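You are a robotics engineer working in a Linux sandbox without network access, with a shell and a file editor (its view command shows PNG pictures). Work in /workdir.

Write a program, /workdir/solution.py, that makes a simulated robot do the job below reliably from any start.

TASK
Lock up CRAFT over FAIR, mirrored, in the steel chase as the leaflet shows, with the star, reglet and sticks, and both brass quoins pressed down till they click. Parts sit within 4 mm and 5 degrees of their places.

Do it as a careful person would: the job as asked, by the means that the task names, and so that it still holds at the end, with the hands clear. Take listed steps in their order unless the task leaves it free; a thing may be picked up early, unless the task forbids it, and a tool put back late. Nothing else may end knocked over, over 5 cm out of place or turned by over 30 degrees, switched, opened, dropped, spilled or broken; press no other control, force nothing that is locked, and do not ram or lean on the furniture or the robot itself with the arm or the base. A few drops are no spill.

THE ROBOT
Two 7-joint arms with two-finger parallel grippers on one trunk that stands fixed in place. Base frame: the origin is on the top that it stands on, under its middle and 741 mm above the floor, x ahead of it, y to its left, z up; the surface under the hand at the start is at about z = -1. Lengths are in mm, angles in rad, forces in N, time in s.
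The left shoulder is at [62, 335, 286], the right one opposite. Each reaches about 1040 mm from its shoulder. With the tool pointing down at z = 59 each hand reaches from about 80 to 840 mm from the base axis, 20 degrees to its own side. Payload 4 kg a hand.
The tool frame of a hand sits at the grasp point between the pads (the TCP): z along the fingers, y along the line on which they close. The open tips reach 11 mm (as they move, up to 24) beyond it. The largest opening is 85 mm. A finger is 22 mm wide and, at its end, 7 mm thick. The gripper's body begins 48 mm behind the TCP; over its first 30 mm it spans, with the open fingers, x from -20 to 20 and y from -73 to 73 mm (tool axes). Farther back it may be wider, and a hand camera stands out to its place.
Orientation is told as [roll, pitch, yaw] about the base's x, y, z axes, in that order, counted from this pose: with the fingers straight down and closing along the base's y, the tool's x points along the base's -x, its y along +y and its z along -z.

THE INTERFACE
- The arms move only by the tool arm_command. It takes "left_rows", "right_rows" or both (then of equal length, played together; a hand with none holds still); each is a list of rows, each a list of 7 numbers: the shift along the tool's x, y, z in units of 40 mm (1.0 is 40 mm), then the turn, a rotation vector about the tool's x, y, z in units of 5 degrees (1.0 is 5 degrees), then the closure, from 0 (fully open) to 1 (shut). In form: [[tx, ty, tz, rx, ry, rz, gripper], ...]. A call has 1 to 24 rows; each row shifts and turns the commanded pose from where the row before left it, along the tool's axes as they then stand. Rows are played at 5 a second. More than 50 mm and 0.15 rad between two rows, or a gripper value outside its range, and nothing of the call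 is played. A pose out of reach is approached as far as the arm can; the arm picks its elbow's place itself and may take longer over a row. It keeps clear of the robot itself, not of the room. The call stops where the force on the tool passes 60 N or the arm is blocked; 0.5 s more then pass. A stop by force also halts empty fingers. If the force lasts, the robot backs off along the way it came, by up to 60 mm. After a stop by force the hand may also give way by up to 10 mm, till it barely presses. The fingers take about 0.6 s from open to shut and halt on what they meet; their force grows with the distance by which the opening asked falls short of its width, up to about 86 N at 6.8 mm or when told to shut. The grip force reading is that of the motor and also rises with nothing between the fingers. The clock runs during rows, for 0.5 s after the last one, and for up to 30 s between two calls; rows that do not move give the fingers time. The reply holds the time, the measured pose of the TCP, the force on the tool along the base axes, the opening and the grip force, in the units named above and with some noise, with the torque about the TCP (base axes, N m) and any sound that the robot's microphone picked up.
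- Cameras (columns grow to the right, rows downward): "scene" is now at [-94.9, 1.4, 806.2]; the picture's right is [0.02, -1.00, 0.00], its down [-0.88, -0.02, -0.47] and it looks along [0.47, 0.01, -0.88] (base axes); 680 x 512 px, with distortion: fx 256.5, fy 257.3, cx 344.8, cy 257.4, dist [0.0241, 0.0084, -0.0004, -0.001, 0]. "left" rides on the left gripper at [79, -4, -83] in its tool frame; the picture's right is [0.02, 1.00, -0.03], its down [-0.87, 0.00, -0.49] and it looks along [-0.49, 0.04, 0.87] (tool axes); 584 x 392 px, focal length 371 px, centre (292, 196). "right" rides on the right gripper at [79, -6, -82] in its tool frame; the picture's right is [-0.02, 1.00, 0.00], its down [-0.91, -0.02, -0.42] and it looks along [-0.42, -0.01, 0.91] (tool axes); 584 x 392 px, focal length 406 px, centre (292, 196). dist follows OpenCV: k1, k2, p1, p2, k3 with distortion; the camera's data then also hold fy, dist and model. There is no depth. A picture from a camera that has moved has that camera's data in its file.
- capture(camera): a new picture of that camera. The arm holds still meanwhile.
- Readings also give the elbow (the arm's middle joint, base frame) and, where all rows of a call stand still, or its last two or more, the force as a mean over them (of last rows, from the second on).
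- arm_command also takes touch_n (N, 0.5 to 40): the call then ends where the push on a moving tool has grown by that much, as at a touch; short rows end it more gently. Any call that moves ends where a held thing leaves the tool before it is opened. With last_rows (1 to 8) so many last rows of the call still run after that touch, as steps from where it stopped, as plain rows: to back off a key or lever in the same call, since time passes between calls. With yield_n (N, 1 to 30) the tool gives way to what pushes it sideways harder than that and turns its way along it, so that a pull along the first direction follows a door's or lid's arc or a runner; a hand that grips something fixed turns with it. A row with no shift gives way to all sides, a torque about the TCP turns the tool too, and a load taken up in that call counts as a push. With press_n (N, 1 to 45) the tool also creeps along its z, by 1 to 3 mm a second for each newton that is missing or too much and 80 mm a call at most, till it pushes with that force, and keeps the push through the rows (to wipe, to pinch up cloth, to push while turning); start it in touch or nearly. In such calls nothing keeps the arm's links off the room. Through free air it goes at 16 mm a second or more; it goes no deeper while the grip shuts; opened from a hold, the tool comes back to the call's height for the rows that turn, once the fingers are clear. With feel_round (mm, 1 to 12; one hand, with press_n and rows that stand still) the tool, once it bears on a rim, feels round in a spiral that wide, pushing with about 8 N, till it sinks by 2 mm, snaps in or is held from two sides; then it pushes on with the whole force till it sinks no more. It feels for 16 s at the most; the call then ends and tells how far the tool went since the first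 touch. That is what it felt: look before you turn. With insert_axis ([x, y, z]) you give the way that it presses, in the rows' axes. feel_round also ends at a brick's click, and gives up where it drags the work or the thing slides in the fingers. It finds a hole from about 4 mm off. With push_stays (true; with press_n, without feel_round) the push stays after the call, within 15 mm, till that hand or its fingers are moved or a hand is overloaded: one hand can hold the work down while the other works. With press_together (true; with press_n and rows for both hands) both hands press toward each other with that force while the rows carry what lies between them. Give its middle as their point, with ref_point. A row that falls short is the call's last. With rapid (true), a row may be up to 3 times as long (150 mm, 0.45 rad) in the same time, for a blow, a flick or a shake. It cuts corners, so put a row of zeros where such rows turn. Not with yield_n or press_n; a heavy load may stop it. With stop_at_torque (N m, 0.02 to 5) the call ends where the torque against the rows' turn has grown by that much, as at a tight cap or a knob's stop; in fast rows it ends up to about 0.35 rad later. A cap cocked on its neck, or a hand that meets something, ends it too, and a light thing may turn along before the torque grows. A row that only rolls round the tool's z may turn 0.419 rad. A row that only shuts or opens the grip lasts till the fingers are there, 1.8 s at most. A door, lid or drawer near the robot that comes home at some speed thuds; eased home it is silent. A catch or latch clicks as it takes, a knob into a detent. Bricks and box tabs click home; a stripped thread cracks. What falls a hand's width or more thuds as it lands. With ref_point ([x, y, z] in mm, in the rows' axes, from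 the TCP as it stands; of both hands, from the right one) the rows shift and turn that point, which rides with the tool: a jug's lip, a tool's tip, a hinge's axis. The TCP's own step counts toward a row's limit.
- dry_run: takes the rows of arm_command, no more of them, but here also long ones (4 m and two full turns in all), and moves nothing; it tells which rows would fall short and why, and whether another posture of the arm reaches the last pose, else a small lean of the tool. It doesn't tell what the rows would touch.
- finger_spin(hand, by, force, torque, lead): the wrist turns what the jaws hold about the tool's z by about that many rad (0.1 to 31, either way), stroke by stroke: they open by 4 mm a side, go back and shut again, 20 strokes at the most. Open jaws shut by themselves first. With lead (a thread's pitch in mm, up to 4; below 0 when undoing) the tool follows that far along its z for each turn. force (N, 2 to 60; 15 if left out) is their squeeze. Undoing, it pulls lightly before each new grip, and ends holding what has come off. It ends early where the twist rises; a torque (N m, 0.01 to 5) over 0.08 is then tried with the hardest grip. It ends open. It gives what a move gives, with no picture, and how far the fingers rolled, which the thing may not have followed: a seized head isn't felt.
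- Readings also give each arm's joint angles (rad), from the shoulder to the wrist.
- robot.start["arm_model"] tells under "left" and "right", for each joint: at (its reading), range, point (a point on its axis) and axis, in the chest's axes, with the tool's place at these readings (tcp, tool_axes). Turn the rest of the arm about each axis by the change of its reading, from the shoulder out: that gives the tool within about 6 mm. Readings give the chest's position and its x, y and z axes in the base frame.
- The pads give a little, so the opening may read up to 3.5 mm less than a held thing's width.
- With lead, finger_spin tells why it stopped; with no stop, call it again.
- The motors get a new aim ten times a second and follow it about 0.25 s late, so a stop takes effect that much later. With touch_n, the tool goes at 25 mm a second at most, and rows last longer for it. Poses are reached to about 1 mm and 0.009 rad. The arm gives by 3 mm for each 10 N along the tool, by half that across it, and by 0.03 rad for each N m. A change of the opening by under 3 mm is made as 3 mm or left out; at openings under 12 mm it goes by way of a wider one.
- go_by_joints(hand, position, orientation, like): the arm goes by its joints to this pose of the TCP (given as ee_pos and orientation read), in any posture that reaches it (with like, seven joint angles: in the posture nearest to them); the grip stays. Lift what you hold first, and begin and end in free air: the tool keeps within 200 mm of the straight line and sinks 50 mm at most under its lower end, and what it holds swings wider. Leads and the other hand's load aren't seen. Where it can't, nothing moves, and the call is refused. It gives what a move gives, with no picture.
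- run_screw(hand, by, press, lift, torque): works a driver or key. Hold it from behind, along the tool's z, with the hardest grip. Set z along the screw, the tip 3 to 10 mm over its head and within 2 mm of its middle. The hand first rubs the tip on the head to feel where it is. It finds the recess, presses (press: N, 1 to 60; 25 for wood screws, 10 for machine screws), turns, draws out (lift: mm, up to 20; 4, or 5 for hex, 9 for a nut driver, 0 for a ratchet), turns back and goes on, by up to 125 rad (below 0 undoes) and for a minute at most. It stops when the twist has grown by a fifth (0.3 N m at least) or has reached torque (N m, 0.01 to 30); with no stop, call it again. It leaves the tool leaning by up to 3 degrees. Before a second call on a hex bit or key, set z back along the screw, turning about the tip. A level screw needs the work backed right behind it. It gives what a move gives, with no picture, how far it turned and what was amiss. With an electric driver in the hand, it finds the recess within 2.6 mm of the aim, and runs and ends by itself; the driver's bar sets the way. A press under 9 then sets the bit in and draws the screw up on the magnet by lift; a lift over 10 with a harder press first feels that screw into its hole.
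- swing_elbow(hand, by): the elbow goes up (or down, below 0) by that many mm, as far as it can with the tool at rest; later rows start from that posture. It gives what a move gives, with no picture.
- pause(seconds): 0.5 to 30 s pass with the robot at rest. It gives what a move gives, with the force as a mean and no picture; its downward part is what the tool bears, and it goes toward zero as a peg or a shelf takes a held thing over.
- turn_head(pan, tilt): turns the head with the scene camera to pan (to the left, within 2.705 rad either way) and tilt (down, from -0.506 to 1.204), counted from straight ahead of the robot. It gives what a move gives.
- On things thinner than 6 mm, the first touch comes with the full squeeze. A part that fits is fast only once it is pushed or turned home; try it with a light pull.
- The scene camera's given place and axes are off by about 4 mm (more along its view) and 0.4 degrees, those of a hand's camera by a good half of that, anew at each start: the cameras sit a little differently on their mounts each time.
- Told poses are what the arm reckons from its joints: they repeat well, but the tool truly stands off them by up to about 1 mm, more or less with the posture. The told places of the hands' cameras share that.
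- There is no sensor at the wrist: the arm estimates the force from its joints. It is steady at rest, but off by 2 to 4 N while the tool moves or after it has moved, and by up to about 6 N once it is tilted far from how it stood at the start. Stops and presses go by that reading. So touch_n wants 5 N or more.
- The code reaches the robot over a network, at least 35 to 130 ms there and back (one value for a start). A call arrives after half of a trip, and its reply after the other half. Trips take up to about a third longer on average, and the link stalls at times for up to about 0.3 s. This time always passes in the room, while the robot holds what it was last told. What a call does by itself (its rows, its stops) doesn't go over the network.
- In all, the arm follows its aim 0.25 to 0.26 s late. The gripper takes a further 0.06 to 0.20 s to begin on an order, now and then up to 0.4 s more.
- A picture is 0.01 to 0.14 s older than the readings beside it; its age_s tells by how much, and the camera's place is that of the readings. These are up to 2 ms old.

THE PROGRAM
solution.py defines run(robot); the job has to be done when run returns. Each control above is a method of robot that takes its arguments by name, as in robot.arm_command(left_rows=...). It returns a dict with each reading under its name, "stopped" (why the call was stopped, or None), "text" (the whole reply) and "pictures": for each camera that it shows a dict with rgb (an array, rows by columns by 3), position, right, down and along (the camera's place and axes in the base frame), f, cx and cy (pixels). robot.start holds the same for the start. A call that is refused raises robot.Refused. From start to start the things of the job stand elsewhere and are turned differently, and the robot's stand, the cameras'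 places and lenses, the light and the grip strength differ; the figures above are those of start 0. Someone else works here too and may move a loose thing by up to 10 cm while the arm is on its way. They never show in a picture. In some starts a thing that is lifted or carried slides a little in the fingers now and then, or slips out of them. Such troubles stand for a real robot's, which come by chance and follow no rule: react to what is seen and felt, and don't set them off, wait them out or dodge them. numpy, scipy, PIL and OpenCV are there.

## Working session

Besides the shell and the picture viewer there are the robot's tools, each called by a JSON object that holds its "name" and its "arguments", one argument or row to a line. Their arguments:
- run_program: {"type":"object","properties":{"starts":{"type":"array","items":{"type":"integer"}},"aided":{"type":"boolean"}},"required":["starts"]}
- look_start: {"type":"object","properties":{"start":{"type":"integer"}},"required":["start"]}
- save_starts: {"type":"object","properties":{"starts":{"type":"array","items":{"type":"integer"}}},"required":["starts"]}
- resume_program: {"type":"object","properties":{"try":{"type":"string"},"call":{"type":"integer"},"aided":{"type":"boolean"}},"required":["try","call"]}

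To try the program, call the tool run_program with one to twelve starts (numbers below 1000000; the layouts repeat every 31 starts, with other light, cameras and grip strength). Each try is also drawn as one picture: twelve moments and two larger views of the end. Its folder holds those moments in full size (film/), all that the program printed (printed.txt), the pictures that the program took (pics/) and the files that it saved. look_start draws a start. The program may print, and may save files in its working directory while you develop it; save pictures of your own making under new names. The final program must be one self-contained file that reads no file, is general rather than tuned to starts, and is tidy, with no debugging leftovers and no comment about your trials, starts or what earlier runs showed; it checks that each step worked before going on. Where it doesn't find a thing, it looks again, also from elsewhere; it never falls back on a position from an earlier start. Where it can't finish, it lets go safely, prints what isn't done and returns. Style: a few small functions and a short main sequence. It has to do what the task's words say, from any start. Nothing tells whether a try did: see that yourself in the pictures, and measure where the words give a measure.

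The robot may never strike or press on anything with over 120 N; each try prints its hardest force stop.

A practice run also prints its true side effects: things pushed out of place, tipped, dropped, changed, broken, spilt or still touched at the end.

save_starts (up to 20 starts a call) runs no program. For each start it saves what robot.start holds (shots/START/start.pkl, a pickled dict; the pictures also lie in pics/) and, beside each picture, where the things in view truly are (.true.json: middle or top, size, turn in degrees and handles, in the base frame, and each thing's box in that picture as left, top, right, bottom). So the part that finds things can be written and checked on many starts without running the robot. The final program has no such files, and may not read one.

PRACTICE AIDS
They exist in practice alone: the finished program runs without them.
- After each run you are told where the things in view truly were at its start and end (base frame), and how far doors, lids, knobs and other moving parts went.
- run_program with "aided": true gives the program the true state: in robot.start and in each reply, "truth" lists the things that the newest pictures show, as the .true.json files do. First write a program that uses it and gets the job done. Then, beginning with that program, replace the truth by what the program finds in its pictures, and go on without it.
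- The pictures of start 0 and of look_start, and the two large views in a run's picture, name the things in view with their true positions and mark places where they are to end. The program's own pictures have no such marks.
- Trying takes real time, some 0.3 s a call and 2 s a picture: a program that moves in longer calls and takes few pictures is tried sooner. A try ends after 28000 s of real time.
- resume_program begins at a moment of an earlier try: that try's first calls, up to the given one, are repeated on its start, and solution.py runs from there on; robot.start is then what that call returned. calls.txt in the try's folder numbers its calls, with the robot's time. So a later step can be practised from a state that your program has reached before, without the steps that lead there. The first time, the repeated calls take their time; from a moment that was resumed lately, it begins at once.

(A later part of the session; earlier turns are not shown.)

```bash
cd /workdir && cat src/g_bench.py src/h_grip.py
```

```text
# ---------------------------------------------------------------- the bench

class Bench:
    """The hands, and what is known of the things on the table."""

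    def __init__(self, robot):
        self.robot, self.hands = robot, [Hand(robot, name) for name in SHOULDER]
        self.fixed, self.loose, self.done = list(ROBOT), [], []
        self.sought, self.last_seen, self.released = (), None, False
        self.forme, self.scale, self.top = frame([0, 0, -100]), 1, None
        self.dice, self.whim = np.random.default_rng(0), 0

    def in_forme(self, x, y, z, *angles):
        return self.forme @ frame([x * self.scale, y * self.scale, z * self.scale, *angles])

    def middle(self):
        return self.in_forme(*MIDDLE)[:3, 3]

    def seat(self, place):
        """The part as it should sit in its place."""
        due = self.in_forme(place.x, place.y, FLOOR + SIZES[place.kind][2] / 2, place.yaw)
        return Part(place.kind, pose_of(due), self.scale, sure=True)

    def seated(self):
        return [self.seat(place) for place in self.done]

    def nearest_hand(self):
        return min(self.hands, key=lambda hand: length(hand.aim[:3] - self.middle()))

    def lose_track(self, hand):
        """Notes that what a hand has held may now lie anyhow below it."""
        self.last_seen, self.released = hand.aim[:3] * (1, 1, 0), True

    def tick_off(self, place):
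        self.done, self.released = [*self.done, place], False
        for hand in self.hands:
            hand.clicked = False

    def guesses(self, reach):
        """Rows of [x, y, z, yaw, scale] for the chase's middle, if it has moved that far."""
        steps = np.arange(-reach, reach + 1, 20)
        return (np.r_[self.middle(), pose_of(self.forme)[3], self.scale]
                + grid(steps, steps, [0], steps / 3, [0]))

    def from_edge(self, points):
        """How far the points lie inside the table's edge."""
        return -distance(points, [self.top])

    def chase(self):
        """The floor and the four walls of the chase as obstacles."""
        (left, foot), (right, head), (width, depth) = RIM[3], RIM[1], WELL[6]
        boxes = [((*FLANGE[3], 0), (*FLANGE[1], FLOOR)),
                 ((left, 0, 0), (right, head, WALL)), ((left, foot, 0), (right, depth, WALL)),
                 ((left, foot, 0), (0, head, WALL)), ((width, foot, 0), (right, head, WALL))]
        return [solid(self.forme, *box * self.scale, 0) for box in np.array(boxes)]

    def solids(self, hand, but=None):
        """What a hand has to keep clear of."""
        parts = [solid(frame(part.pose), *bounds(part.kind)[[0, -1]] * part.scale, 0 if part.sure else 3)
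                 for part in self.loose + self.seated() if part is not but]
        busy = [solid(frame(other.aim), (-60, -30, 100), (0, 30, 400), 50)
                for other in self.hands if other is not hand and other.grip]
        return [TABLE, *self.fixed, *self.chase(), *parts, *busy]

    def ranked(self, options):
        """The options by their first item, a cost; after failures chance has a say."""
        return sorted(options, key=lambda option: option[0] + self.whim * self.dice.random())

    def can_follow(self, hand, path, alone=True):
        for other in self.hands:
            if alone and other is not hand and not other.grip:
                self.park(other)
        return hand.can_follow(path)

    def reach(self, hand, pose):
        """Brings a hand to the pose, with the other one out of the way, if that can be done."""
        path = route(hand, hand.aim, pose, hand.balls(), self.solids(hand))
        if path is None or not self.can_follow(hand, coarse(path), pose is not hand.home):
            print('   no way', hand.name, path is None, hand.aim.round(), pose.round()) #DEV
            return False
        hand.follow(path)
        return True

    def go(self, hand, pose):
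        if not self.reach(hand, pose):
            raise Trouble(f"the {hand.name} hand finds no way")

    def park(self, hand):
        if length(hand.aim - hand.home) > 10:
            self.go(hand, hand.home)
            if hand.contorted():
                print('   STRAIGHTEN', hand.name, hand.reading("joint angles")) #DEV
                hand.straighten()

    def look(self, point, away, by=None, yaw=None, insist=True):
        """A picture of a point from about that far above it; a hand and its yaw may be wished for."""
        options = []
        for hand in [by] if by and insist else self.hands:
            poses = grid([0], [0], [0], np.arange(0, 360, 20) + (yaw or 0), [0], (-20, 0, 12, 24, 45, 60))
            poses[:, :3] = point - carry(frame(poses), carry(hand.mount, [0, -.08 * away, away]))
            poses = hand.unwound(poses)
            sights = carry(frame(poses), hand.mount[:3, 3]) - point
            free = distance(point + sights[:, None] * np.linspace(.15, .9, 12)[:, None], self.fixed).min(1)
            good = (room(hand, poses, hand_balls(85), self.solids(hand)) > 12) & (free > 5)
            costs = (effort(hand, poses) + np.degrees(np.arccos(sights[:, 2] / length(sights))) / 15
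                     + 2.5 * (hand is not by) + ramp(free, 50, 0) * 4 + (0 if yaw is None else np.abs(wrap(poses[:, 3] - yaw)) / 20))
            options += [(cost, hand, pose) for cost, pose in zip(costs[good], poses[good])]
        for _, hand, pose in self.ranked(options)[:12]:
            hand.opening = hand.opening if hand.grip else 85
            if self.reach(hand, pose):
                return hand.capture()
        raise Trouble("a place cannot be looked at")

    def survey(self, hand):
        """Pictures of the chase from six sides."""
        middle, pictures = self.middle(), []
        for away, aside, turn in ((360, -130, -130), (360, 130, -130), (240, 0, -40),
                                  (340, -120, 50), (340, 120, 50), (240, 0, 135)):
            yaw = heading(middle - hand.shoulder) + 180 + turn
            pictures.append(self.look(carry(frame([*middle, yaw]), [0, aside, 0]), away, hand, yaw))
        return pictures

    def follow_chase(self, pictures, spread):
        """Corrects the place of the chase, which slides easily; tells whether it was seen."""
        x, y, _, yaw = pose_of(self.forme)[:4]
        fit, share = fit_chase(pictures, np.r_[x, y, yaw, self.scale, np.zeros(6)],
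                               np.r_[spread, spread, spread / 2, np.zeros(7)], (8, 5, 3, 2))
        print('   chase', (fit[:3] - (x, y, yaw)).round(2), round(share, 2)) #DEV
        if share > .45:
            self.forme = frame([*fit[:2], 0, fit[2]])
        return share > .3

    def view_chase(self, hand):
        """A picture of the whole chase, which is sought farther off if it has been moved."""
        for away in (280, 480, 280, 480, 280):
            picture = self.look(self.middle(), away, hand)
            if self.follow_chase([picture], 3) and away < 400:
                return picture
            rough, fit = spot_chase(picture, self.guesses(120))
            if fit > .4:
                fit, _ = measure_chase([picture], np.r_[rough[:4], self.scale], np.r_[10, 10, 5, np.zeros(7)])
                self.forme = frame([*fit[:2], 0, fit[2]])
        raise Trouble("the chase is not seen")

    def hide_fixtures(self, picture):
        for fixture in self.fixed:
            picture.paint(picture.hidden, hull(fixture))
        for shoulder in SHOULDER.values():
            picture.paint(picture.hidden, shoulder * (1, 1, 0) + CUBE * (108, 108, 16))
        outline = np.vstack([np.insert(line, 2, z, 1) for line, z in ((FLANGE, 0), (FLANGE, FLOOR), (RIM, WALL))])
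        picture.paint(picture.hidden, carry(self.forme, outline * self.scale), border=3)

    def take_stock(self, picture):
        """Brings the list of loose parts up to date with a picture; gives the new ones."""
        self.hide_fixtures(picture)
        kept = []
        for part in self.loose:
            if not in_clear_view(picture, part):
                kept.append(part)
            elif part.sure:
                again = refine(Patch(picture, part.pose[:3], .6), part, self.scale)
                kept += [part] * bool(again.score > .7 * part.score and length(again.pose - part.pose) < 5)
        known = [part for part in kept if part.sure]
        tumbled = self.sought + SPARE * (len(spares(known)) < len(SPARE))
        new = find_parts(picture, known, guises(tumbled), self.scale)
        new = [part for part in new if self.from_edge(part.pose[:3]) > 30]
        print('   saw', [(p.kind, p.pose[[0,1,3,4,5]].round().astype(int).tolist(), round(p.score), bool(p.sure), p.second) for p in new]) #DEV
        self.loose = [part for part in kept if not any(map(part.overlaps, new))] + new
        return new

    def search(self, kinds):
        """Looks over the table, outward from where a part was last seen, till these are known."""
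        unseen = self.middle() + grid(range(-800, 801, 30), range(-800, 801, 30), [0])
        unseen = unseen[(self.from_edge(unseen) > 30) & (unseen[:, 0] > -120)
                        & (distance(unseen, self.fixed + self.chase()) > 15)]
        for _ in range(22):
            known = [part.kind for part in self.loose if part.sure]
            known += ["spare"] * len(spares(self.loose))
            if all(known.count(kind) >= kinds.count(kind) for kind in kinds) or not len(unseen):
                return
            hints = [length(unseen - part.pose[:3]) < 30 for part in self.loose if not part.sure]
            weights = np.exp(-length(unseen - self.last_seen) / 180) * (1 + 10 * np.any(hints, 0))
            close = length(unseen - unseen[:, None]) < 150
            best = (close @ weights).argmax()
            point = np.average(unseen[close[best]], 0, weights[close[best]])
            point = unseen[length(unseen - point).argmin()]
            seen = length(unseen - point) < 50
            print('  search', point.round()) #DEV
            with suppress(Trouble):
                picture = self.look(point, 400)
                framed = picture.shows(unseen[:, None] + CUBE * (60, 60, 0)).all(1)
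                self.take_stock(picture)
                seen |= framed & picture.shows(unseen)
            unseen = unseen[~seen]


def find_fixtures(bench):
    """Finds the chase, the leaflet and the table roughly, with the head's camera."""
    scene = Picture(bench.robot.capture(camera="scene")["pictures"]["scene"])
    chase, chase_fit = spot_chase(scene, grid(range(150, 701, 25), range(-400, 401, 25), [-4],
                                              range(0, 180, 15), [1.06]))
    (x, y, _, yaw, size), leaflet_fit = spot_leaflet(scene, chase)
    table, table_fit = spot_table(scene, chase)
    print('fixtures', chase, chase_fit, x, y, yaw, size, leaflet_fit, table, table_fit) #DEV
    if chase_fit < .4 or leaflet_fit < .3 or table_fit < .15:
        raise Trouble("the chase, the leaflet and the table are not all seen")
    bench.fixed = [*ROBOT, solid(frame([x, y, 0, yaw, SHEET_SLOPE]), (-SHEET[0] / 2 * size, 0, -190),
                                 (SHEET[0] / 2 * size, SHEET[1] * size, 0), 10)]
    corner = np.r_[TABLE_TOP / 2 * table[4], 1000]
    bench.top, bench.scale = solid(frame(table[:4]), -corner, corner, 0), chase[4]
    bench.forme = frame([*chase[:2], 0, yaw + wrap(chase[3] - yaw, 180)]) @ frame(-MIDDLE * bench.scale)
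    bench.last_seen = bench.middle()


def calibrate(bench, hand):
    """Feels the height of the chase's floor, and measures chase and camera from several sides."""
    if bench.whim:
        find_fixtures(bench)
    middle, yaw = bench.middle(), pose_of(bench.forme)[3]
    ahead = heading(middle - hand.shoulder) + 180
    above = hand.unwound([*middle[:2], 70, ahead + wrap(yaw - ahead, 90), 0, 0])
    hand.opening = 14
    bench.go(hand, above)
    hand.follow([raised(above, -25)])
    if hand.move(raised(above, -62), step=1.5, touch_n=5):
        raise Trouble("the floor of the chase is not felt")
    error = FLOOR * bench.scale + tip(14) - hand.measured()[2]
    hand.shift[2] += error
    hand.aim = raised(hand.aim, error)
    hand.follow([raised(above, 30)])
    pictures = bench.survey(hand)
    rough = np.median([spot_chase(picture, bench.guesses(0))[0] for picture in pictures], 0)
    fit, share = measure_chase(pictures, (rough + bench.guesses(0)[0]) / 2,
                               np.array([10, 10, 5, .1, 3, 3, 8, .5, .5, .5]))
    print('calibrated', hand.name, hand.shift, rough, fit, fit[3].round(3), share) #DEV
    if share < .66 or length(rough[:2] - middle[:2]) > 35:
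        raise Trouble("the chase is not seen clearly")
    bench.forme, bench.scale = frame([*fit[:2], 0, fit[2]]), fit[3]
    hand.mount_error = hand.mount_error @ frame(fit[4:])


# ---------------------------------------------------------------- gripping

@dataclass
class Grip:
    """A hand's pose on a part, the width between its fingers, and its frame in the part's."""
    hand: Hand
    part: Part
    pose: np.ndarray
    width: float
    hold: np.ndarray
    cost: float = 0
    gape: float = GAPE

    def balls(self):
        size = np.array(SIZES[self.part.kind]) * self.part.scale - 6
        load = carry(np.linalg.inv(self.hold), grid(np.linspace(-.5, .5, 7), (-.5, .5), (-.5, .5)) * size)
        return np.r_[hand_balls(self.width), np.insert(load, 3, 3, 1)]

    def pose_for(self, at):
        """The hand's pose that puts the part at a frame."""
        return self.hand.unwound(pose_of(at @ self.hold))


def withdrawn(poses, by):
    poses = np.array(poses)
    poses[..., :3] = carry(frame(poses), [0, 0, by])
    return poses


def crowding(hand, poses, opening, solids, clearance):
    """A cost for coming close to things on the way to each pose; infinite where it is too close."""
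    def free(solids, backs):
        return np.min([room(hand, withdrawn(poses, by), hand_balls(opening), solids) for by in backs], 0)

    below, around = free(solids[:1], [0]), free(solids[1:], [0, 20, 45])
    return np.where(np.minimum(below, around) > clearance, ramp(below, 4, 0) + 2 * ramp(around, 14, 0), np.inf)


def grips_on(bench, part, variants, gape=GAPE):
    """The free grips on a part among variants of (shift along the fingers' width, depth of
    the tips under the top of its body, skew, pitch)."""
    at, size, found = frame(part.pose), np.array(SIZES[part.kind]) * bench.scale, []
    up = np.abs(at[2, :3]).argmax()
    for hand, axis, sign in itertools.product(bench.hands, range(3), (-1, 1)):
        low, high = bounds(part.kind)[[0, -1], axis] * bench.scale
        if axis == up or high - low > 70:
            continue
        y, z, top = at[:3, axis] * sign, at[:3, up] * np.sign(at[2, up]), np.eye(4)
        top[:3] = np.c_[np.cross(y, z), y, z, at[:3, 3] + y * sign * (low + high) / 2 + z * size[up] / 2]
        usable = variants[np.abs(variants[:, 0]) <= max(7, size[3 - axis - up] / 2 - 12)]
        poses = frame(np.insert(usable * (1, -1, 1, 1), (1, 3), 0, 1)) @ frame([0, 0, tip(high - low)])
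        poses = hand.unwound(pose_of(top @ poses))
        tight = np.maximum(*(crowding(hand, poses, high - low + more, bench.solids(hand, part), gape / GAPE)
                             for more in (0, gape)))
        costs = effort(hand, poses) + np.abs(usable) @ (.03, -.25, .15, 0) + 2 + tight
        found += [Grip(hand, part, pose, high - low, np.linalg.inv(at) @ frame(pose), cost, gape)
                  for pose, cost in zip(poses, costs) if cost < np.inf]
    return found


def free_spots(bench, part, rest):
    """Frames at which a part could be laid down handily, and their costs."""
    middle, solids = bench.middle(), bench.solids(None, part)[1:]
    steps = range(-360, 361, 30)
    poses = grid(middle[0] + steps, middle[1] + steps, [resting_height(part.kind, rest) * bench.scale + .5],
                 range(0, 360, 30), *zip(rest))
    along = np.linspace(-.5, .5, 5)[:, None] * (SIZES[part.kind][0], 0, 0)
    farthest = np.maximum(*(length(poses[:, :2] - shoulder[:2]) for shoulder in SHOULDER.values()))
    moved = length(poses[:, :3] - part.pose[:3])
    unturned = (frame(poses) * frame(part.pose))[:, :3, :3].sum((1, 2)) > 1.3
    costs = (length(poses[:, :3] - middle) / 200 + moved / 600 + 8 * unturned * (moved < 90)
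             + 20 * ramp(distance(carry(frame(poses), along), solids).min(1), 50, 15)
             + 5 * ramp(distance(poses[:, :3] + (0, 0, 100), bench.fixed), 150, 50)
             + 5 * ramp(farthest, 640, 720) + 50 * (poses[:, 0] < 100) + 50 * (bench.from_edge(poses[:, :3]) < 120))
    best = np.argsort(costs)[:150]
    return frame(poses[best]), costs[best]


def delivery_costs(bench, grip, targets, clearance=1):
    """What it costs to bring a gripped part to each of the frames; infinite where it cannot."""
    poses = grip.pose_for(targets)
    return (grip.cost + effort(grip.hand, poses) + np.abs(poses[:, 3] - grip.pose[3]) / 150
            + crowding(grip.hand, poses, grip.width + 6, bench.solids(grip.hand, grip.part), clearance))


def first_feasible(bench, options):
    """The cheapest plan that the arms can follow; a plan is a list of (grip, frame to bring it to)."""
    def feasible(grip, target):
        hand, end = grip.hand, grip.pose_for(target)
        stops = [hand.aim, withdrawn(grip.pose, 45), raised(end, 30)]
        legs = [route(hand, a, b, hand_balls(grip.width), bench.solids(hand, grip.part))
                for a, b in zip(stops, stops[1:])]
        return all(leg is not None for leg in legs) and bench.can_follow(
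            hand, np.vstack([coarse(legs[0]), grip.pose, coarse(legs[1]), end]))

    plans = [plan for cost, plan in bench.ranked(options)[:10] if cost < 40]
    return next((plan for plan in plans if all(feasible(*leg) for leg in plan)), None)


def plan_direct(bench, part, target):
    """A plan that takes an upright part from above, by the top of its body, straight to the
    target. The fingers must not stand out beyond its left end, where its neighbour will be."""
    if not part.is_upright():
        return None
    bite, options = 5.5 if part.kind in STICKS else BITE, []
    for grip in grips_on(bench, part, grid((0, -5, 5, -20, 20), [bite], [0], [0])):
        for turn in turns(part.kind):
            twin = replace(grip, hold=frame([0, 0, 0, turn]) @ grip.hold)
            if abs(twin.hold[1, 1]) > .9 and twin.hold[0, 3] + SIZES[part.kind][0] / 2 > 12:
                options.append((delivery_costs(bench, twin, target[None])[0], [(twin, target)]))
    return first_feasible(bench, options)


def plan_relay(bench, part, rest):
    """A plan that lays a part down on a free spot, tipping it to the given rest if need be."""
    spots, spot_costs = free_spots(bench, part, rest)
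    shifts = (0, -50, 50) if part.kind in SPACERS else (0, -2.5, 2.5)
    bites = part.pose[2] + np.array([4, 0, -2.5, -5])
    variants, options = grid(shifts, bites[bites > 2], (0, -25, 25), range(-60, 61, 15)), []
    for grip in sorted(grips_on(bench, part, variants), key=lambda grip: grip.cost):
        _, sideways, upward, _ = (spots[0] @ grip.hold)[2]
        if abs(sideways) < .1 and upward > .45 and len(options) < 80:
            costs = delivery_costs(bench, grip, spots) + spot_costs
            options.append((costs.min(), [(grip, spots[costs.argmin()])]))
    return first_feasible(bench, options)


def plan_handover(bench, part):
    """A plan that rolls a long part upright by passing it from one hand to the other."""
    if abs(frame(part.pose)[2, 1]) < .9:
        return None
    spots, spot_costs = free_spots(bench, part, UPRIGHT)
    aloft, options = spots @ frame([0, 0, 60, 0, part.pose[4] / 2]), []
    for giver in grips_on(bench, part, grid([-20], (10, 6), [0], [-15])):
        hand, width = next(hand for hand in bench.hands if hand is not giver.hand), SIZES[part.kind][1] * bench.scale
        hold = (frame([0, 0, 0, 180 * (giver.hold[0, 0] > 0)]) @ frame([-20, 0, -1, 0, 0, -15])
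                @ frame([0, 0, tip(width)]))
        taker = Grip(hand, part, hand.aim, width, hold)
        apart = (carry(aloft @ hold, [0, 0, WRIST]) - carry(aloft @ giver.hold, [0, 0, WRIST]))[:, 1]
        costs = (spot_costs + delivery_costs(bench, giver, aloft, 10) + delivery_costs(bench, taker, aloft, 10)
                 + delivery_costs(bench, taker, spots) + 50 * ramp(apart * hand.side, 400, 200))
        for i in np.argsort(costs)[:3]:
            options.append((costs[i], [(giver, aloft[i]), (replace(taker, pose=taker.pose_for(aloft[i])), spots[i])]))
    return first_feasible(bench, options)


def take(bench, grip, leeway):
    """Closes a hand on a part, and checks that it is between the fingers."""
    hand = grip.hand
    hand.opening = grip.width + grip.gape
    bench.go(hand, withdrawn(grip.pose, 45))
    if not hand.move(grip.pose, step=6, touch_n=8):
        raise Trouble(f"the fingers met something at the {grip.part.kind}")
    hand.set_opening(grip.width - SQUEEZE)
    print('   gap', hand.reading("finger_gap"), round(grip.width, 1), hand.reading("grip_force"), hand.reading("wrist_force"), (hand.measured() - hand.aim)[:3]) #DEV
    if abs(hand.reading("finger_gap") - grip.width) > leeway:
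        hand.set_opening(grip.width + grip.gape)
        raise Trouble(f"the {grip.part.kind} is not between the fingers")
    hand.grip, grip.width = grip, min(grip.width, hand.reading("finger_gap") + 1)
    bench.loose = [part for part in bench.loose if part is not grip.part]


def let_go(hand, gape):
    width, hand.grip = hand.grip.width, None
    hand.set_opening(width + gape)
    hand.follow(divide([hand.aim, withdrawn(hand.aim, 45)], 15))


def carry_to(bench, grip, target):
    """Lifts a held part clear and brings it to a frame."""
    hand = grip.hand
    lowest = carry(frame(hand.aim), grip.balls()[:, :3])[:, 2].min()
    hand.follow(divide([hand.aim, raised(hand.aim, max(0, 48 - lowest))], 15))
    bench.go(hand, grip.pose_for(target))


def lay_down(bench, grip, spot):
    carry_to(bench, grip, frame([0, 0, 35]) @ spot)
    grip.hand.move(grip.pose_for(spot), step=5, touch_n=7)
    bench.loose.append(replace(grip.part, pose=pose_of(spot)))
    bench.last_seen = spot[:3, 3]
    let_go(grip.hand, 8)


def put_aside(bench, grip):
    """Lays a held part on a free spot, on the face that is now its lowest."""
    def tilt(rest):
        return length(frame([0, 0, 0, 0, *rest])[2, :3] - held[2, :3])

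    held = frame(grip.hand.aim) @ np.linalg.inv(grip.hold)
    rest = min((UPRIGHT, ON_SIDE, ON_END, FACE_DOWN), key=tilt)
    spots, costs = free_spots(bench, grip.part, rest)
    lay_down(bench, grip, spots[np.argmin(costs + delivery_costs(bench, grip, spots))])


def pick_out(bench, part):
    """Takes a part off the chase, by a shallow grip if there is no room for more."""
    variants = grid((0, -7, 7, -20, 20, -45, 45), (1.5, 2, 2.5, 4, 6, 8), [0], (0, -15, 15, -30, 30))
    grips = [grip for gape in (5, 8, 12) for grip in grips_on(bench, part, variants, gape)]
    print('   pick out', len(grips)) #DEV
    for _, grip in bench.ranked([(grip.cost - grip.gape / 6, grip) for grip in grips])[:12]:
        if bench.reach(grip.hand, withdrawn(grip.pose, 45)):
            print('   by', grip.hand.name, grip.pose.round(), grip.gape, carry(grip.hold, [0, 0, -tip(grip.width)])) #DEV
            take(bench, grip, 6.5)
            grip.hand.capture() #DEV
            return put_aside(bench, grip)
    raise Trouble(f"the {part.kind} cannot be taken out of the chase")
```

```bash
cd /workdir && cat src/i_job.py; cat build.sh; cat src/z_log.py; cat ed.py
```

```text
# ---------------------------------------------------------------- the job

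@dataclass
class Place:
    """Where a part belongs in the forme, how high the fingertips are as it is let go, and its
    way there: steps of x, y and z off that pose and of the dip of its leading end."""
    kind: str
    x: float
    y: float
    yaw: float
    tips: float
    way: list


def line_of_type(kinds, y, tips):
    """Each block slides up against the head or the reglet, then left against its neighbour,
    and eases off."""
    ends = np.cumsum([WIDTHS[kind] for kind in kinds])
    way = [(10, -5, 0, 0), (10, 1.3, 0, 0), (-1.3, 1.3, 0, 0), (-.2, .2, 0, 0)]
    return [Place(kind, end - WIDTHS[kind] / 2, y, 0, tips, way) for kind, end in zip(kinds, ends)]


# A stick slides in over the rim, packs the type and backs off. Sticks and quoins dip one end
# into their slot, find its wall with that end and level out.
PLACES = [*line_of_type("CRAFT"[::-1], -20, WALL + 1.5),
          Place("reglet", 72.2, -44, 0, FLOOR + 9,
                [(8, -24, 0, 0), (-2.5, -24, 0, 0), (-1.2, -24, 0, 0)]),
          *line_of_type(["star", *"FAIR"[::-1]], -68, FLOOR + 19),
          Place("short stick", 148.9, -44.4, -90, FLOOR + 23,
                [(20, -7, 2.5, 0), (-1.5, -7, 2.5, 0), (3, -7, 2.5, 0), (3, -7, .5, 6),
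                 (3, 2, .5, 6), (3, 1, 0, 0)]),
          Place("long stick", 78.4, -94, 0, FLOOR + 23,
                [(8, -20, 2.5, 0), (8, 1.5, 2.5, 0), (8, -2.1, 2.5, 0), (8, -2.1, .5, 4),
                 (-2, -2.1, .5, 4), (.4, -2.1, .5, 4), (.4, -2.1, 0, 0)]),
          Place("short quoin", 165.7, -44.8, 90, WALL + 2,
                [(0, 5, 5, 12), (0, -3.5, 5, 12), (0, -2.2, 0, 0)]),
          Place("long quoin", 72.6, -110.1, 0, WALL + 2,
                [(5, 0, 4, 8), (-3.5, 0, 4, 8), (-2.5, 0, 0, 0)])]


def over(bench, place, x, y, height, dip=0):
    """The frame of a part off its place, with its middle at a height."""
    return bench.in_forme(place.x, place.y, 0) @ frame([x, y, height, place.yaw, 0, -dip])


def plan_for(bench, part, place):
    """The next moves that bring a part nearer to its place, or None."""
    plan = (plan_direct(bench, part, over(bench, place, *place.way[0][:2], HOVER))
            or plan_relay(bench, part, UPRIGHT) or plan_handover(bench, part)
            or plan_relay(bench, part, ON_SIDE))
    print('  plan', plan and [(g.hand.name, g.pose.round().tolist(), round(float(g.width), 1), g.pose_for(t).round().tolist()) for g, t in plan]) #DEV
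    return plan


def locate(bench, place):
    """Finds the part for a place and measures it from close by, as the hand comes for it."""
    bench.sought = (place.kind,)
    bench.search([other.kind for other in PLACES[len(bench.done):] if other.kind == place.kind])
    for turn in (0, 80, -80, 160):
        if place.kind not in [part.kind for part in bench.loose]:
            bench.search([place.kind])
        parts = [part for part in bench.loose if part.kind == place.kind]
        if not parts:
            break
        part = min(parts, key=lambda part: (not part.sure, not part.is_upright(),
                                            length(part.pose[:3] - bench.last_seen)))
        plan, bench.last_seen = plan_for(bench, part, place), part.pose[:3]
        hand, yaw = (plan[0][0].hand, plan[0][0].pose[3] + turn) if plan else (None, None)
        picture = bench.look(part.pose[:3], 190 + .7 * SIZES[part.kind][0], hand, yaw, insist=False)
        bench.loose.remove(part)
        for seen in bench.take_stock(picture):
            agreed = turn == 160 and seen.is_like(part)
            if seen.kind == part.kind and (seen.sure or agreed) and length((seen.pose - part.pose)[:2]) < 30:
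                return seen
    for part in bench.loose:
        part.sure &= part.kind in SPARE and len(spares(bench.loose)) <= len(SPARE)
    raise Trouble(f"no {place.kind} is found")


def fetch(bench, place):
    """Takes the part for a place, turns it upright if need be, and holds it over that place."""
    for _ in range(5):
        plan = plan_for(bench, locate(bench, place), place)
        if not plan:
            raise Trouble(f"the {place.kind} cannot be reached")
        grip, target = plan[0]
        direct = len(plan) == 1 and target[2, 3] > HOVER - 1
        take(bench, grip, 2.5 if direct or place.kind in SPACERS else 5)
        grip.hand.capture() #DEV
        for taker, spot in plan[1:]:
            carry_to(bench, grip, target)
            take(bench, taker, 2.5)
            taker.hand.capture() #DEV
            let_go(grip.hand, 10)
            bench.park(grip.hand)
            grip, target = taker, spot
        if direct:
            carry_to(bench, grip, target)
            return grip
        lay_down(bench, grip, target)
    raise Trouble(f"the {place.kind} does not come to lie handily")


def set_in(bench, grip, place):
    """Lowers a held part beside its place, slides it home and lets go."""
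    hand = grip.hand
    picture = hand.capture()
    held = Part(place.kind, pose_of(picture.hand @ np.linalg.inv(grip.hold)), bench.scale)
    again = refine(Patch(picture, held.pose[:3], .6), held, bench.scale) #DEV
    print('   held', pose_of(np.linalg.inv(frame(held.pose)) @ frame(again.pose))[[0, 1, 3]], round(again.scale / bench.scale, 3), round(again.score)) #DEV
    picture.paint(picture.hidden, held.corners(3))
    if not bench.follow_chase([picture], 1.5):
        bench.view_chase(hand)
        bench.go(hand, grip.pose_for(over(bench, place, *place.way[0][:2], HOVER)))
    height = place.tips * bench.scale + tip(grip.width) - grip.hold[2, 3]
    first, *others = [grip.pose_for(over(bench, place, x, y, height + z, dip))
                      for x, y, z, dip in place.way]
    ok = hand.move(raised(first, 20), first, step=4, touch_n=8)
    print('   down', ok, (hand.measured() - first)[2].round(1), bench.forme[:3, :3].T @ hand.reading("wrist_force")) #DEV
    if hand.measured()[2] > first[2] + 3.5:
        raise Trouble(f"the {place.kind} does not go down")
    for pose in others:
        ok = hand.move(pose, step=3, touch_n=16)
        print('   slide', ok, bench.forme[:3, :3].T @ hand.reading("wrist_force"), bench.forme[:3, :3].T @ (hand.measured() - pose)[:3]) #DEV
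    if hand.measured()[2] > others[-1][2] + 3.5:
        raise Trouble(f"the {place.kind} does not go in")
    bench.lose_track(hand)
    let_go(hand, 3)


def approach(bench, tips, opening):
    """Brings the handiest hand over the first of some frames for its fingertips; gives that
    hand and its poses for them."""
    ways = [(hand, hand.unwound(pose_of(tips @ frame([0, 0, tip(opening), turn]))))
            for hand in bench.hands for turn in (0, 180)]
    for _, hand, poses in bench.ranked([(effort(hand, poses)[0] + length(poses[0] - hand.aim) / 100, hand, poses)
                                        for hand, poses in ways]):
        hand.opening = opening
        if bench.reach(hand, raised(poses[0], 35)):
            return hand, poses
    raise Trouble("no hand gets over the chase")


def push_reglet(bench, place):
    """Pushes the reglet against the first line with the sides of both fingers."""
    tips = [bench.in_forme(place.x, y, FLOOR) @ frame([0, -11, 2.5, 90]) for y in (-76, -47, -52)]
    hand, (start, end, back) = approach(bench, tips, 70)
    if not hand.move(start, step=5, touch_n=7):
        raise Trouble("the fingers do not get behind the reglet")
    hand.move(end, step=3, touch_n=9)
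    hand.follow([back, raised(back, 45)])


def feel_stick(bench, place):
    """Tells, by a touch of the shut fingers on its outer edge, whether a stick is down in its slot."""
    top = over(bench, place, *place.way[-1][:2], WALL * bench.scale)
    hand, (home,) = approach(bench, [top @ frame([0, 5.5 if place.yaw else -5.5, 0])], 0)
    hand.move(raised(home, 24), raised(home, -6), step=2.5, touch_n=6)
    height = hand.measured()[2] - home[2]
    print('   touch', height.round(1), hand.reading("wrist_force"), hand.clicked) #DEV
    hand.follow([raised(home, 45)])
    return -1.8 < height < 2.5


def press_quoin(bench, place):
    """Presses a quoin with the shut fingers, harder each time; tells whether it has clicked home."""
    def is_home():
        return any(hand.clicked for hand in bench.hands) and abs(hand.measured()[2] - home[2]) < 2.5

    top = over(bench, place, *place.way[-1][:2], (WALL + 6) * bench.scale)
    hand, (home,) = approach(bench, [top], 0)
    hand.move(raised(home, 24), raised(home, -4), step=2.5, touch_n=6)
    print('   touch', (hand.measured()[2] - home[2]).round(1), hand.reading("wrist_force"), hand.clicked) #DEV
    for force in (20, 32, 45):
        if not is_home() and -2.5 < hand.measured()[2] - home[2] < 10:
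            hand.move(*[hand.aim] * 6, press_n=force)
            hand.trust_reading(1)
            print('   press', (hand.measured()[2] - home[2]).round(1), hand.reading("wrist_force"), hand.clicked) #DEV
    locked = is_home()
    hand.follow([raised(home, 45)])
    return locked


def is_in_place(bench, part, place):
    """Whether a part is seen so near its place that packing and locking do the rest."""
    off = np.linalg.inv(frame(bench.seat(place).pose)) @ frame(part.pose)
    print('   CHECK', place.kind, pose_of(off), round(part.score)) #DEV
    askew = np.abs(wrap(heading(off[:3, 0]) - np.array(turns(part.kind)))).min()
    limits = (5.5, 5.5, 9 if part.kind in QUOINS else 5)
    return part.score > 50 and (np.abs(off[:3, 3]) < limits).all() and askew < 8 and part.is_upright()


def make_sure(bench, place):
    """Brings home a part that has been set in; tells whether it is heard, felt or seen to be there."""
    if place.kind in QUOINS:
        return press_quoin(bench, place)
    if place.kind in STICKS:
        return feel_stick(bench, place)
    if place.kind == "reglet":
        push_reglet(bench, place)
    picture = bench.view_chase(bench.nearest_hand())
    due = bench.seat(place)
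    return is_in_place(bench, refine(Patch(picture, due.pose[:3], .6), due, bench.scale), place)


def retrieve(bench, place):
    """Seeks a part in and around the chase, and takes it out unless it is in its place; tells
    whether it is."""
    hand = bench.nearest_hand()
    bench.view_chase(hand)
    if place.kind in STICKS and feel_stick(bench, place):
        return True
    pictures = bench.survey(hand)
    bench.follow_chase(pictures, 3)
    grounds = carry(bench.forme, grid(range(-20, 200, 42), range(-140, 40, 42), (FLOOR, WALL + 2)) * bench.scale)
    part = find_fallen(pictures, place.kind, bench.scale, grounds, bench.loose, bench.seated())
    if is_in_place(bench, part, place):
        return True
    if part.score > 40 and distance(np.vstack([part.corners(), part.pose[:3]]), bench.chase()).min() < 15:
        pick_out(bench, part)
    return False


def recover(bench):
    """Frees the hands after a failed step; what is still held goes back on the table."""
    for hand in sorted(bench.hands, key=Hand.holds):
        with suppress(Trouble):
            if hand.holds():
                put_aside(bench, hand.grip)
        with suppress(Trouble):
            if hand.grip:
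                hand.capture() #DEV
                bench.lose_track(hand)
                let_go(hand, 8)
            elif hand.aim[2] < 130:
                hand.move(withdrawn(hand.aim, 50), step=15)
            bench.park(hand)


def persist(bench, step, *arguments):
    """Does a step; after a failure it frees the hands and tries in another way."""
    for bench.whim in range(6):
        try:
            return step(bench, *arguments)
        except (Trouble, bench.robot.Refused) as trouble:
            print('TROUBLE', trouble) #DEV
            recover(bench)
            reason = str(trouble)
    raise Trouble(reason)


def lock_in(bench, place):
    """Brings a part to its place, from the table or from where a failed attempt has left it."""
    print(place.kind, bench.whim, max(h.reply['clock'] for h in bench.hands)) #DEV
    for hand in filter(Hand.contorted, bench.hands):
        bench.park(hand)
    near = length(bench.last_seen - bench.middle()) < 260 or bench.whim > 2
    there = bench.released and near and retrieve(bench, place)
    if not there:
        set_in(bench, fetch(bench, place), place)
    if not (there and place.kind in WIDTHS or make_sure(bench, place)):
        raise Trouble(f"the {place.kind} is not in its place")
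    bench.tick_off(place)


def clear_view(bench):
    """Takes both arms up and out to their sides."""
    for hand in bench.hands:
        hand.move(np.r_[hand.aim[:2], 400, hand.aim[3:]])
    for hand in bench.hands:
        hand.move(np.r_[400, 380 * hand.side, 400, hand.aim[3:]])
        hand.straighten()


def run(robot):
    bench = Bench(robot)
    try:
        clear_view(bench)
        persist(bench, find_fixtures)
        for hand in bench.hands:
            persist(bench, calibrate, hand)
        bench.search([place.kind for place in PLACES] + ["spare"] * len(SPARE))
        for place in PLACES:
            persist(bench, lock_in, place)
    except (Trouble, robot.Refused) as trouble:
        missing = ", ".join(place.kind for place in PLACES[len(bench.done):])
        print(f"Not done, since {trouble}. Not in place: {missing}.")
    recover(bench)


cd /workdir; cat src/[a-i]_*.py src/z_log.py $* > solution.py; python3 -c "import solution"
import builtins as _b, pickle as _p, time as _t, traceback as _tb
np.set_printoptions(suppress=True, precision=2, linewidth=200)
_S = dict(calls=0, pics=0, meta=[], bench=None, t0=_t.time())
def print(*a):
    with open('log.txt','a') as f: _b.print(f"{_S['calls']}/{_S['pics']}", *a, file=f)
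_KNOWN = ('clock','ee_pos','orientation','wrist_force','mean force','torque','finger_gap','grip_force','joint angles','elbow','joints allow','chest ','head pan')
class _Spy:
    def __init__(s, robot): s._r = robot; s.start = robot.start; s.Refused = robot.Refused
    def __getattr__(s, name):
        def call(**k):
            r = getattr(s._r, name)(**k); _S['calls'] += 1; _S['truth'] = r.get('truth')
            odd = [l[:150] for l in r['text'].split('\n') if not any(w in l.split(':')[0] for w in _KNOWN) and 'as much as was asked' not in l]
            if odd and name not in ('dry_run', 'capture'): print('   !', odd)
            for h in ('left','right'):
                q = r.get(h+'_joint angles')
                if q is not None and (abs(q[2]) > 1) != _S.get(h, False): _S[h] = abs(q[2]) > 1; print('   posture', h, q, r[h+'_ee_pos'])
            return r
        return call
_cap, _init, _run = Hand.capture, Bench.__init__, run
def _capture(self):
    p = _cap(self); b = _S['bench']; _S['pics'] += 1
    _S['meta'].append(dict(name=self.name, truth=_S.get('truth'), camera=p.camera, hand=p.hand, gap=float(self.reading('finger_gap')), call=_S['calls'], forme=b.forme, scale=b.scale, fixed=b.fixed,
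        seated=[(q.kind, q.pose, q.scale) for q in b.seated()], loose=[(q.kind, q.pose, q.scale, q.score, q.sure) for q in b.loose], grip=self.grip and (self.grip.part.kind, self.grip.hold), cal=[(h.shift, h.mount_error) for h in b.hands]))
    _p.dump(_S['meta'], open('meta.pkl', 'wb'))
    return p
def _binit(self, robot): _S['bench'] = self; _init(self, robot)
Hand.capture, Bench.__init__ = _capture, _binit
def run(robot):
    try: _run(_Spy(robot))
    except Exception: print('CRASH', _tb.format_exc())
    print('END', round(_t.time() - _S['t0']), round(_t.process_time()))
def sub(f,a,b):
    f=f if '/' in f else 'src/'+f
    s=open(f).read(); assert s.count(a)==1,(f,a,s.count(a)); open(f,'w').write(s.replace(a,b))
```

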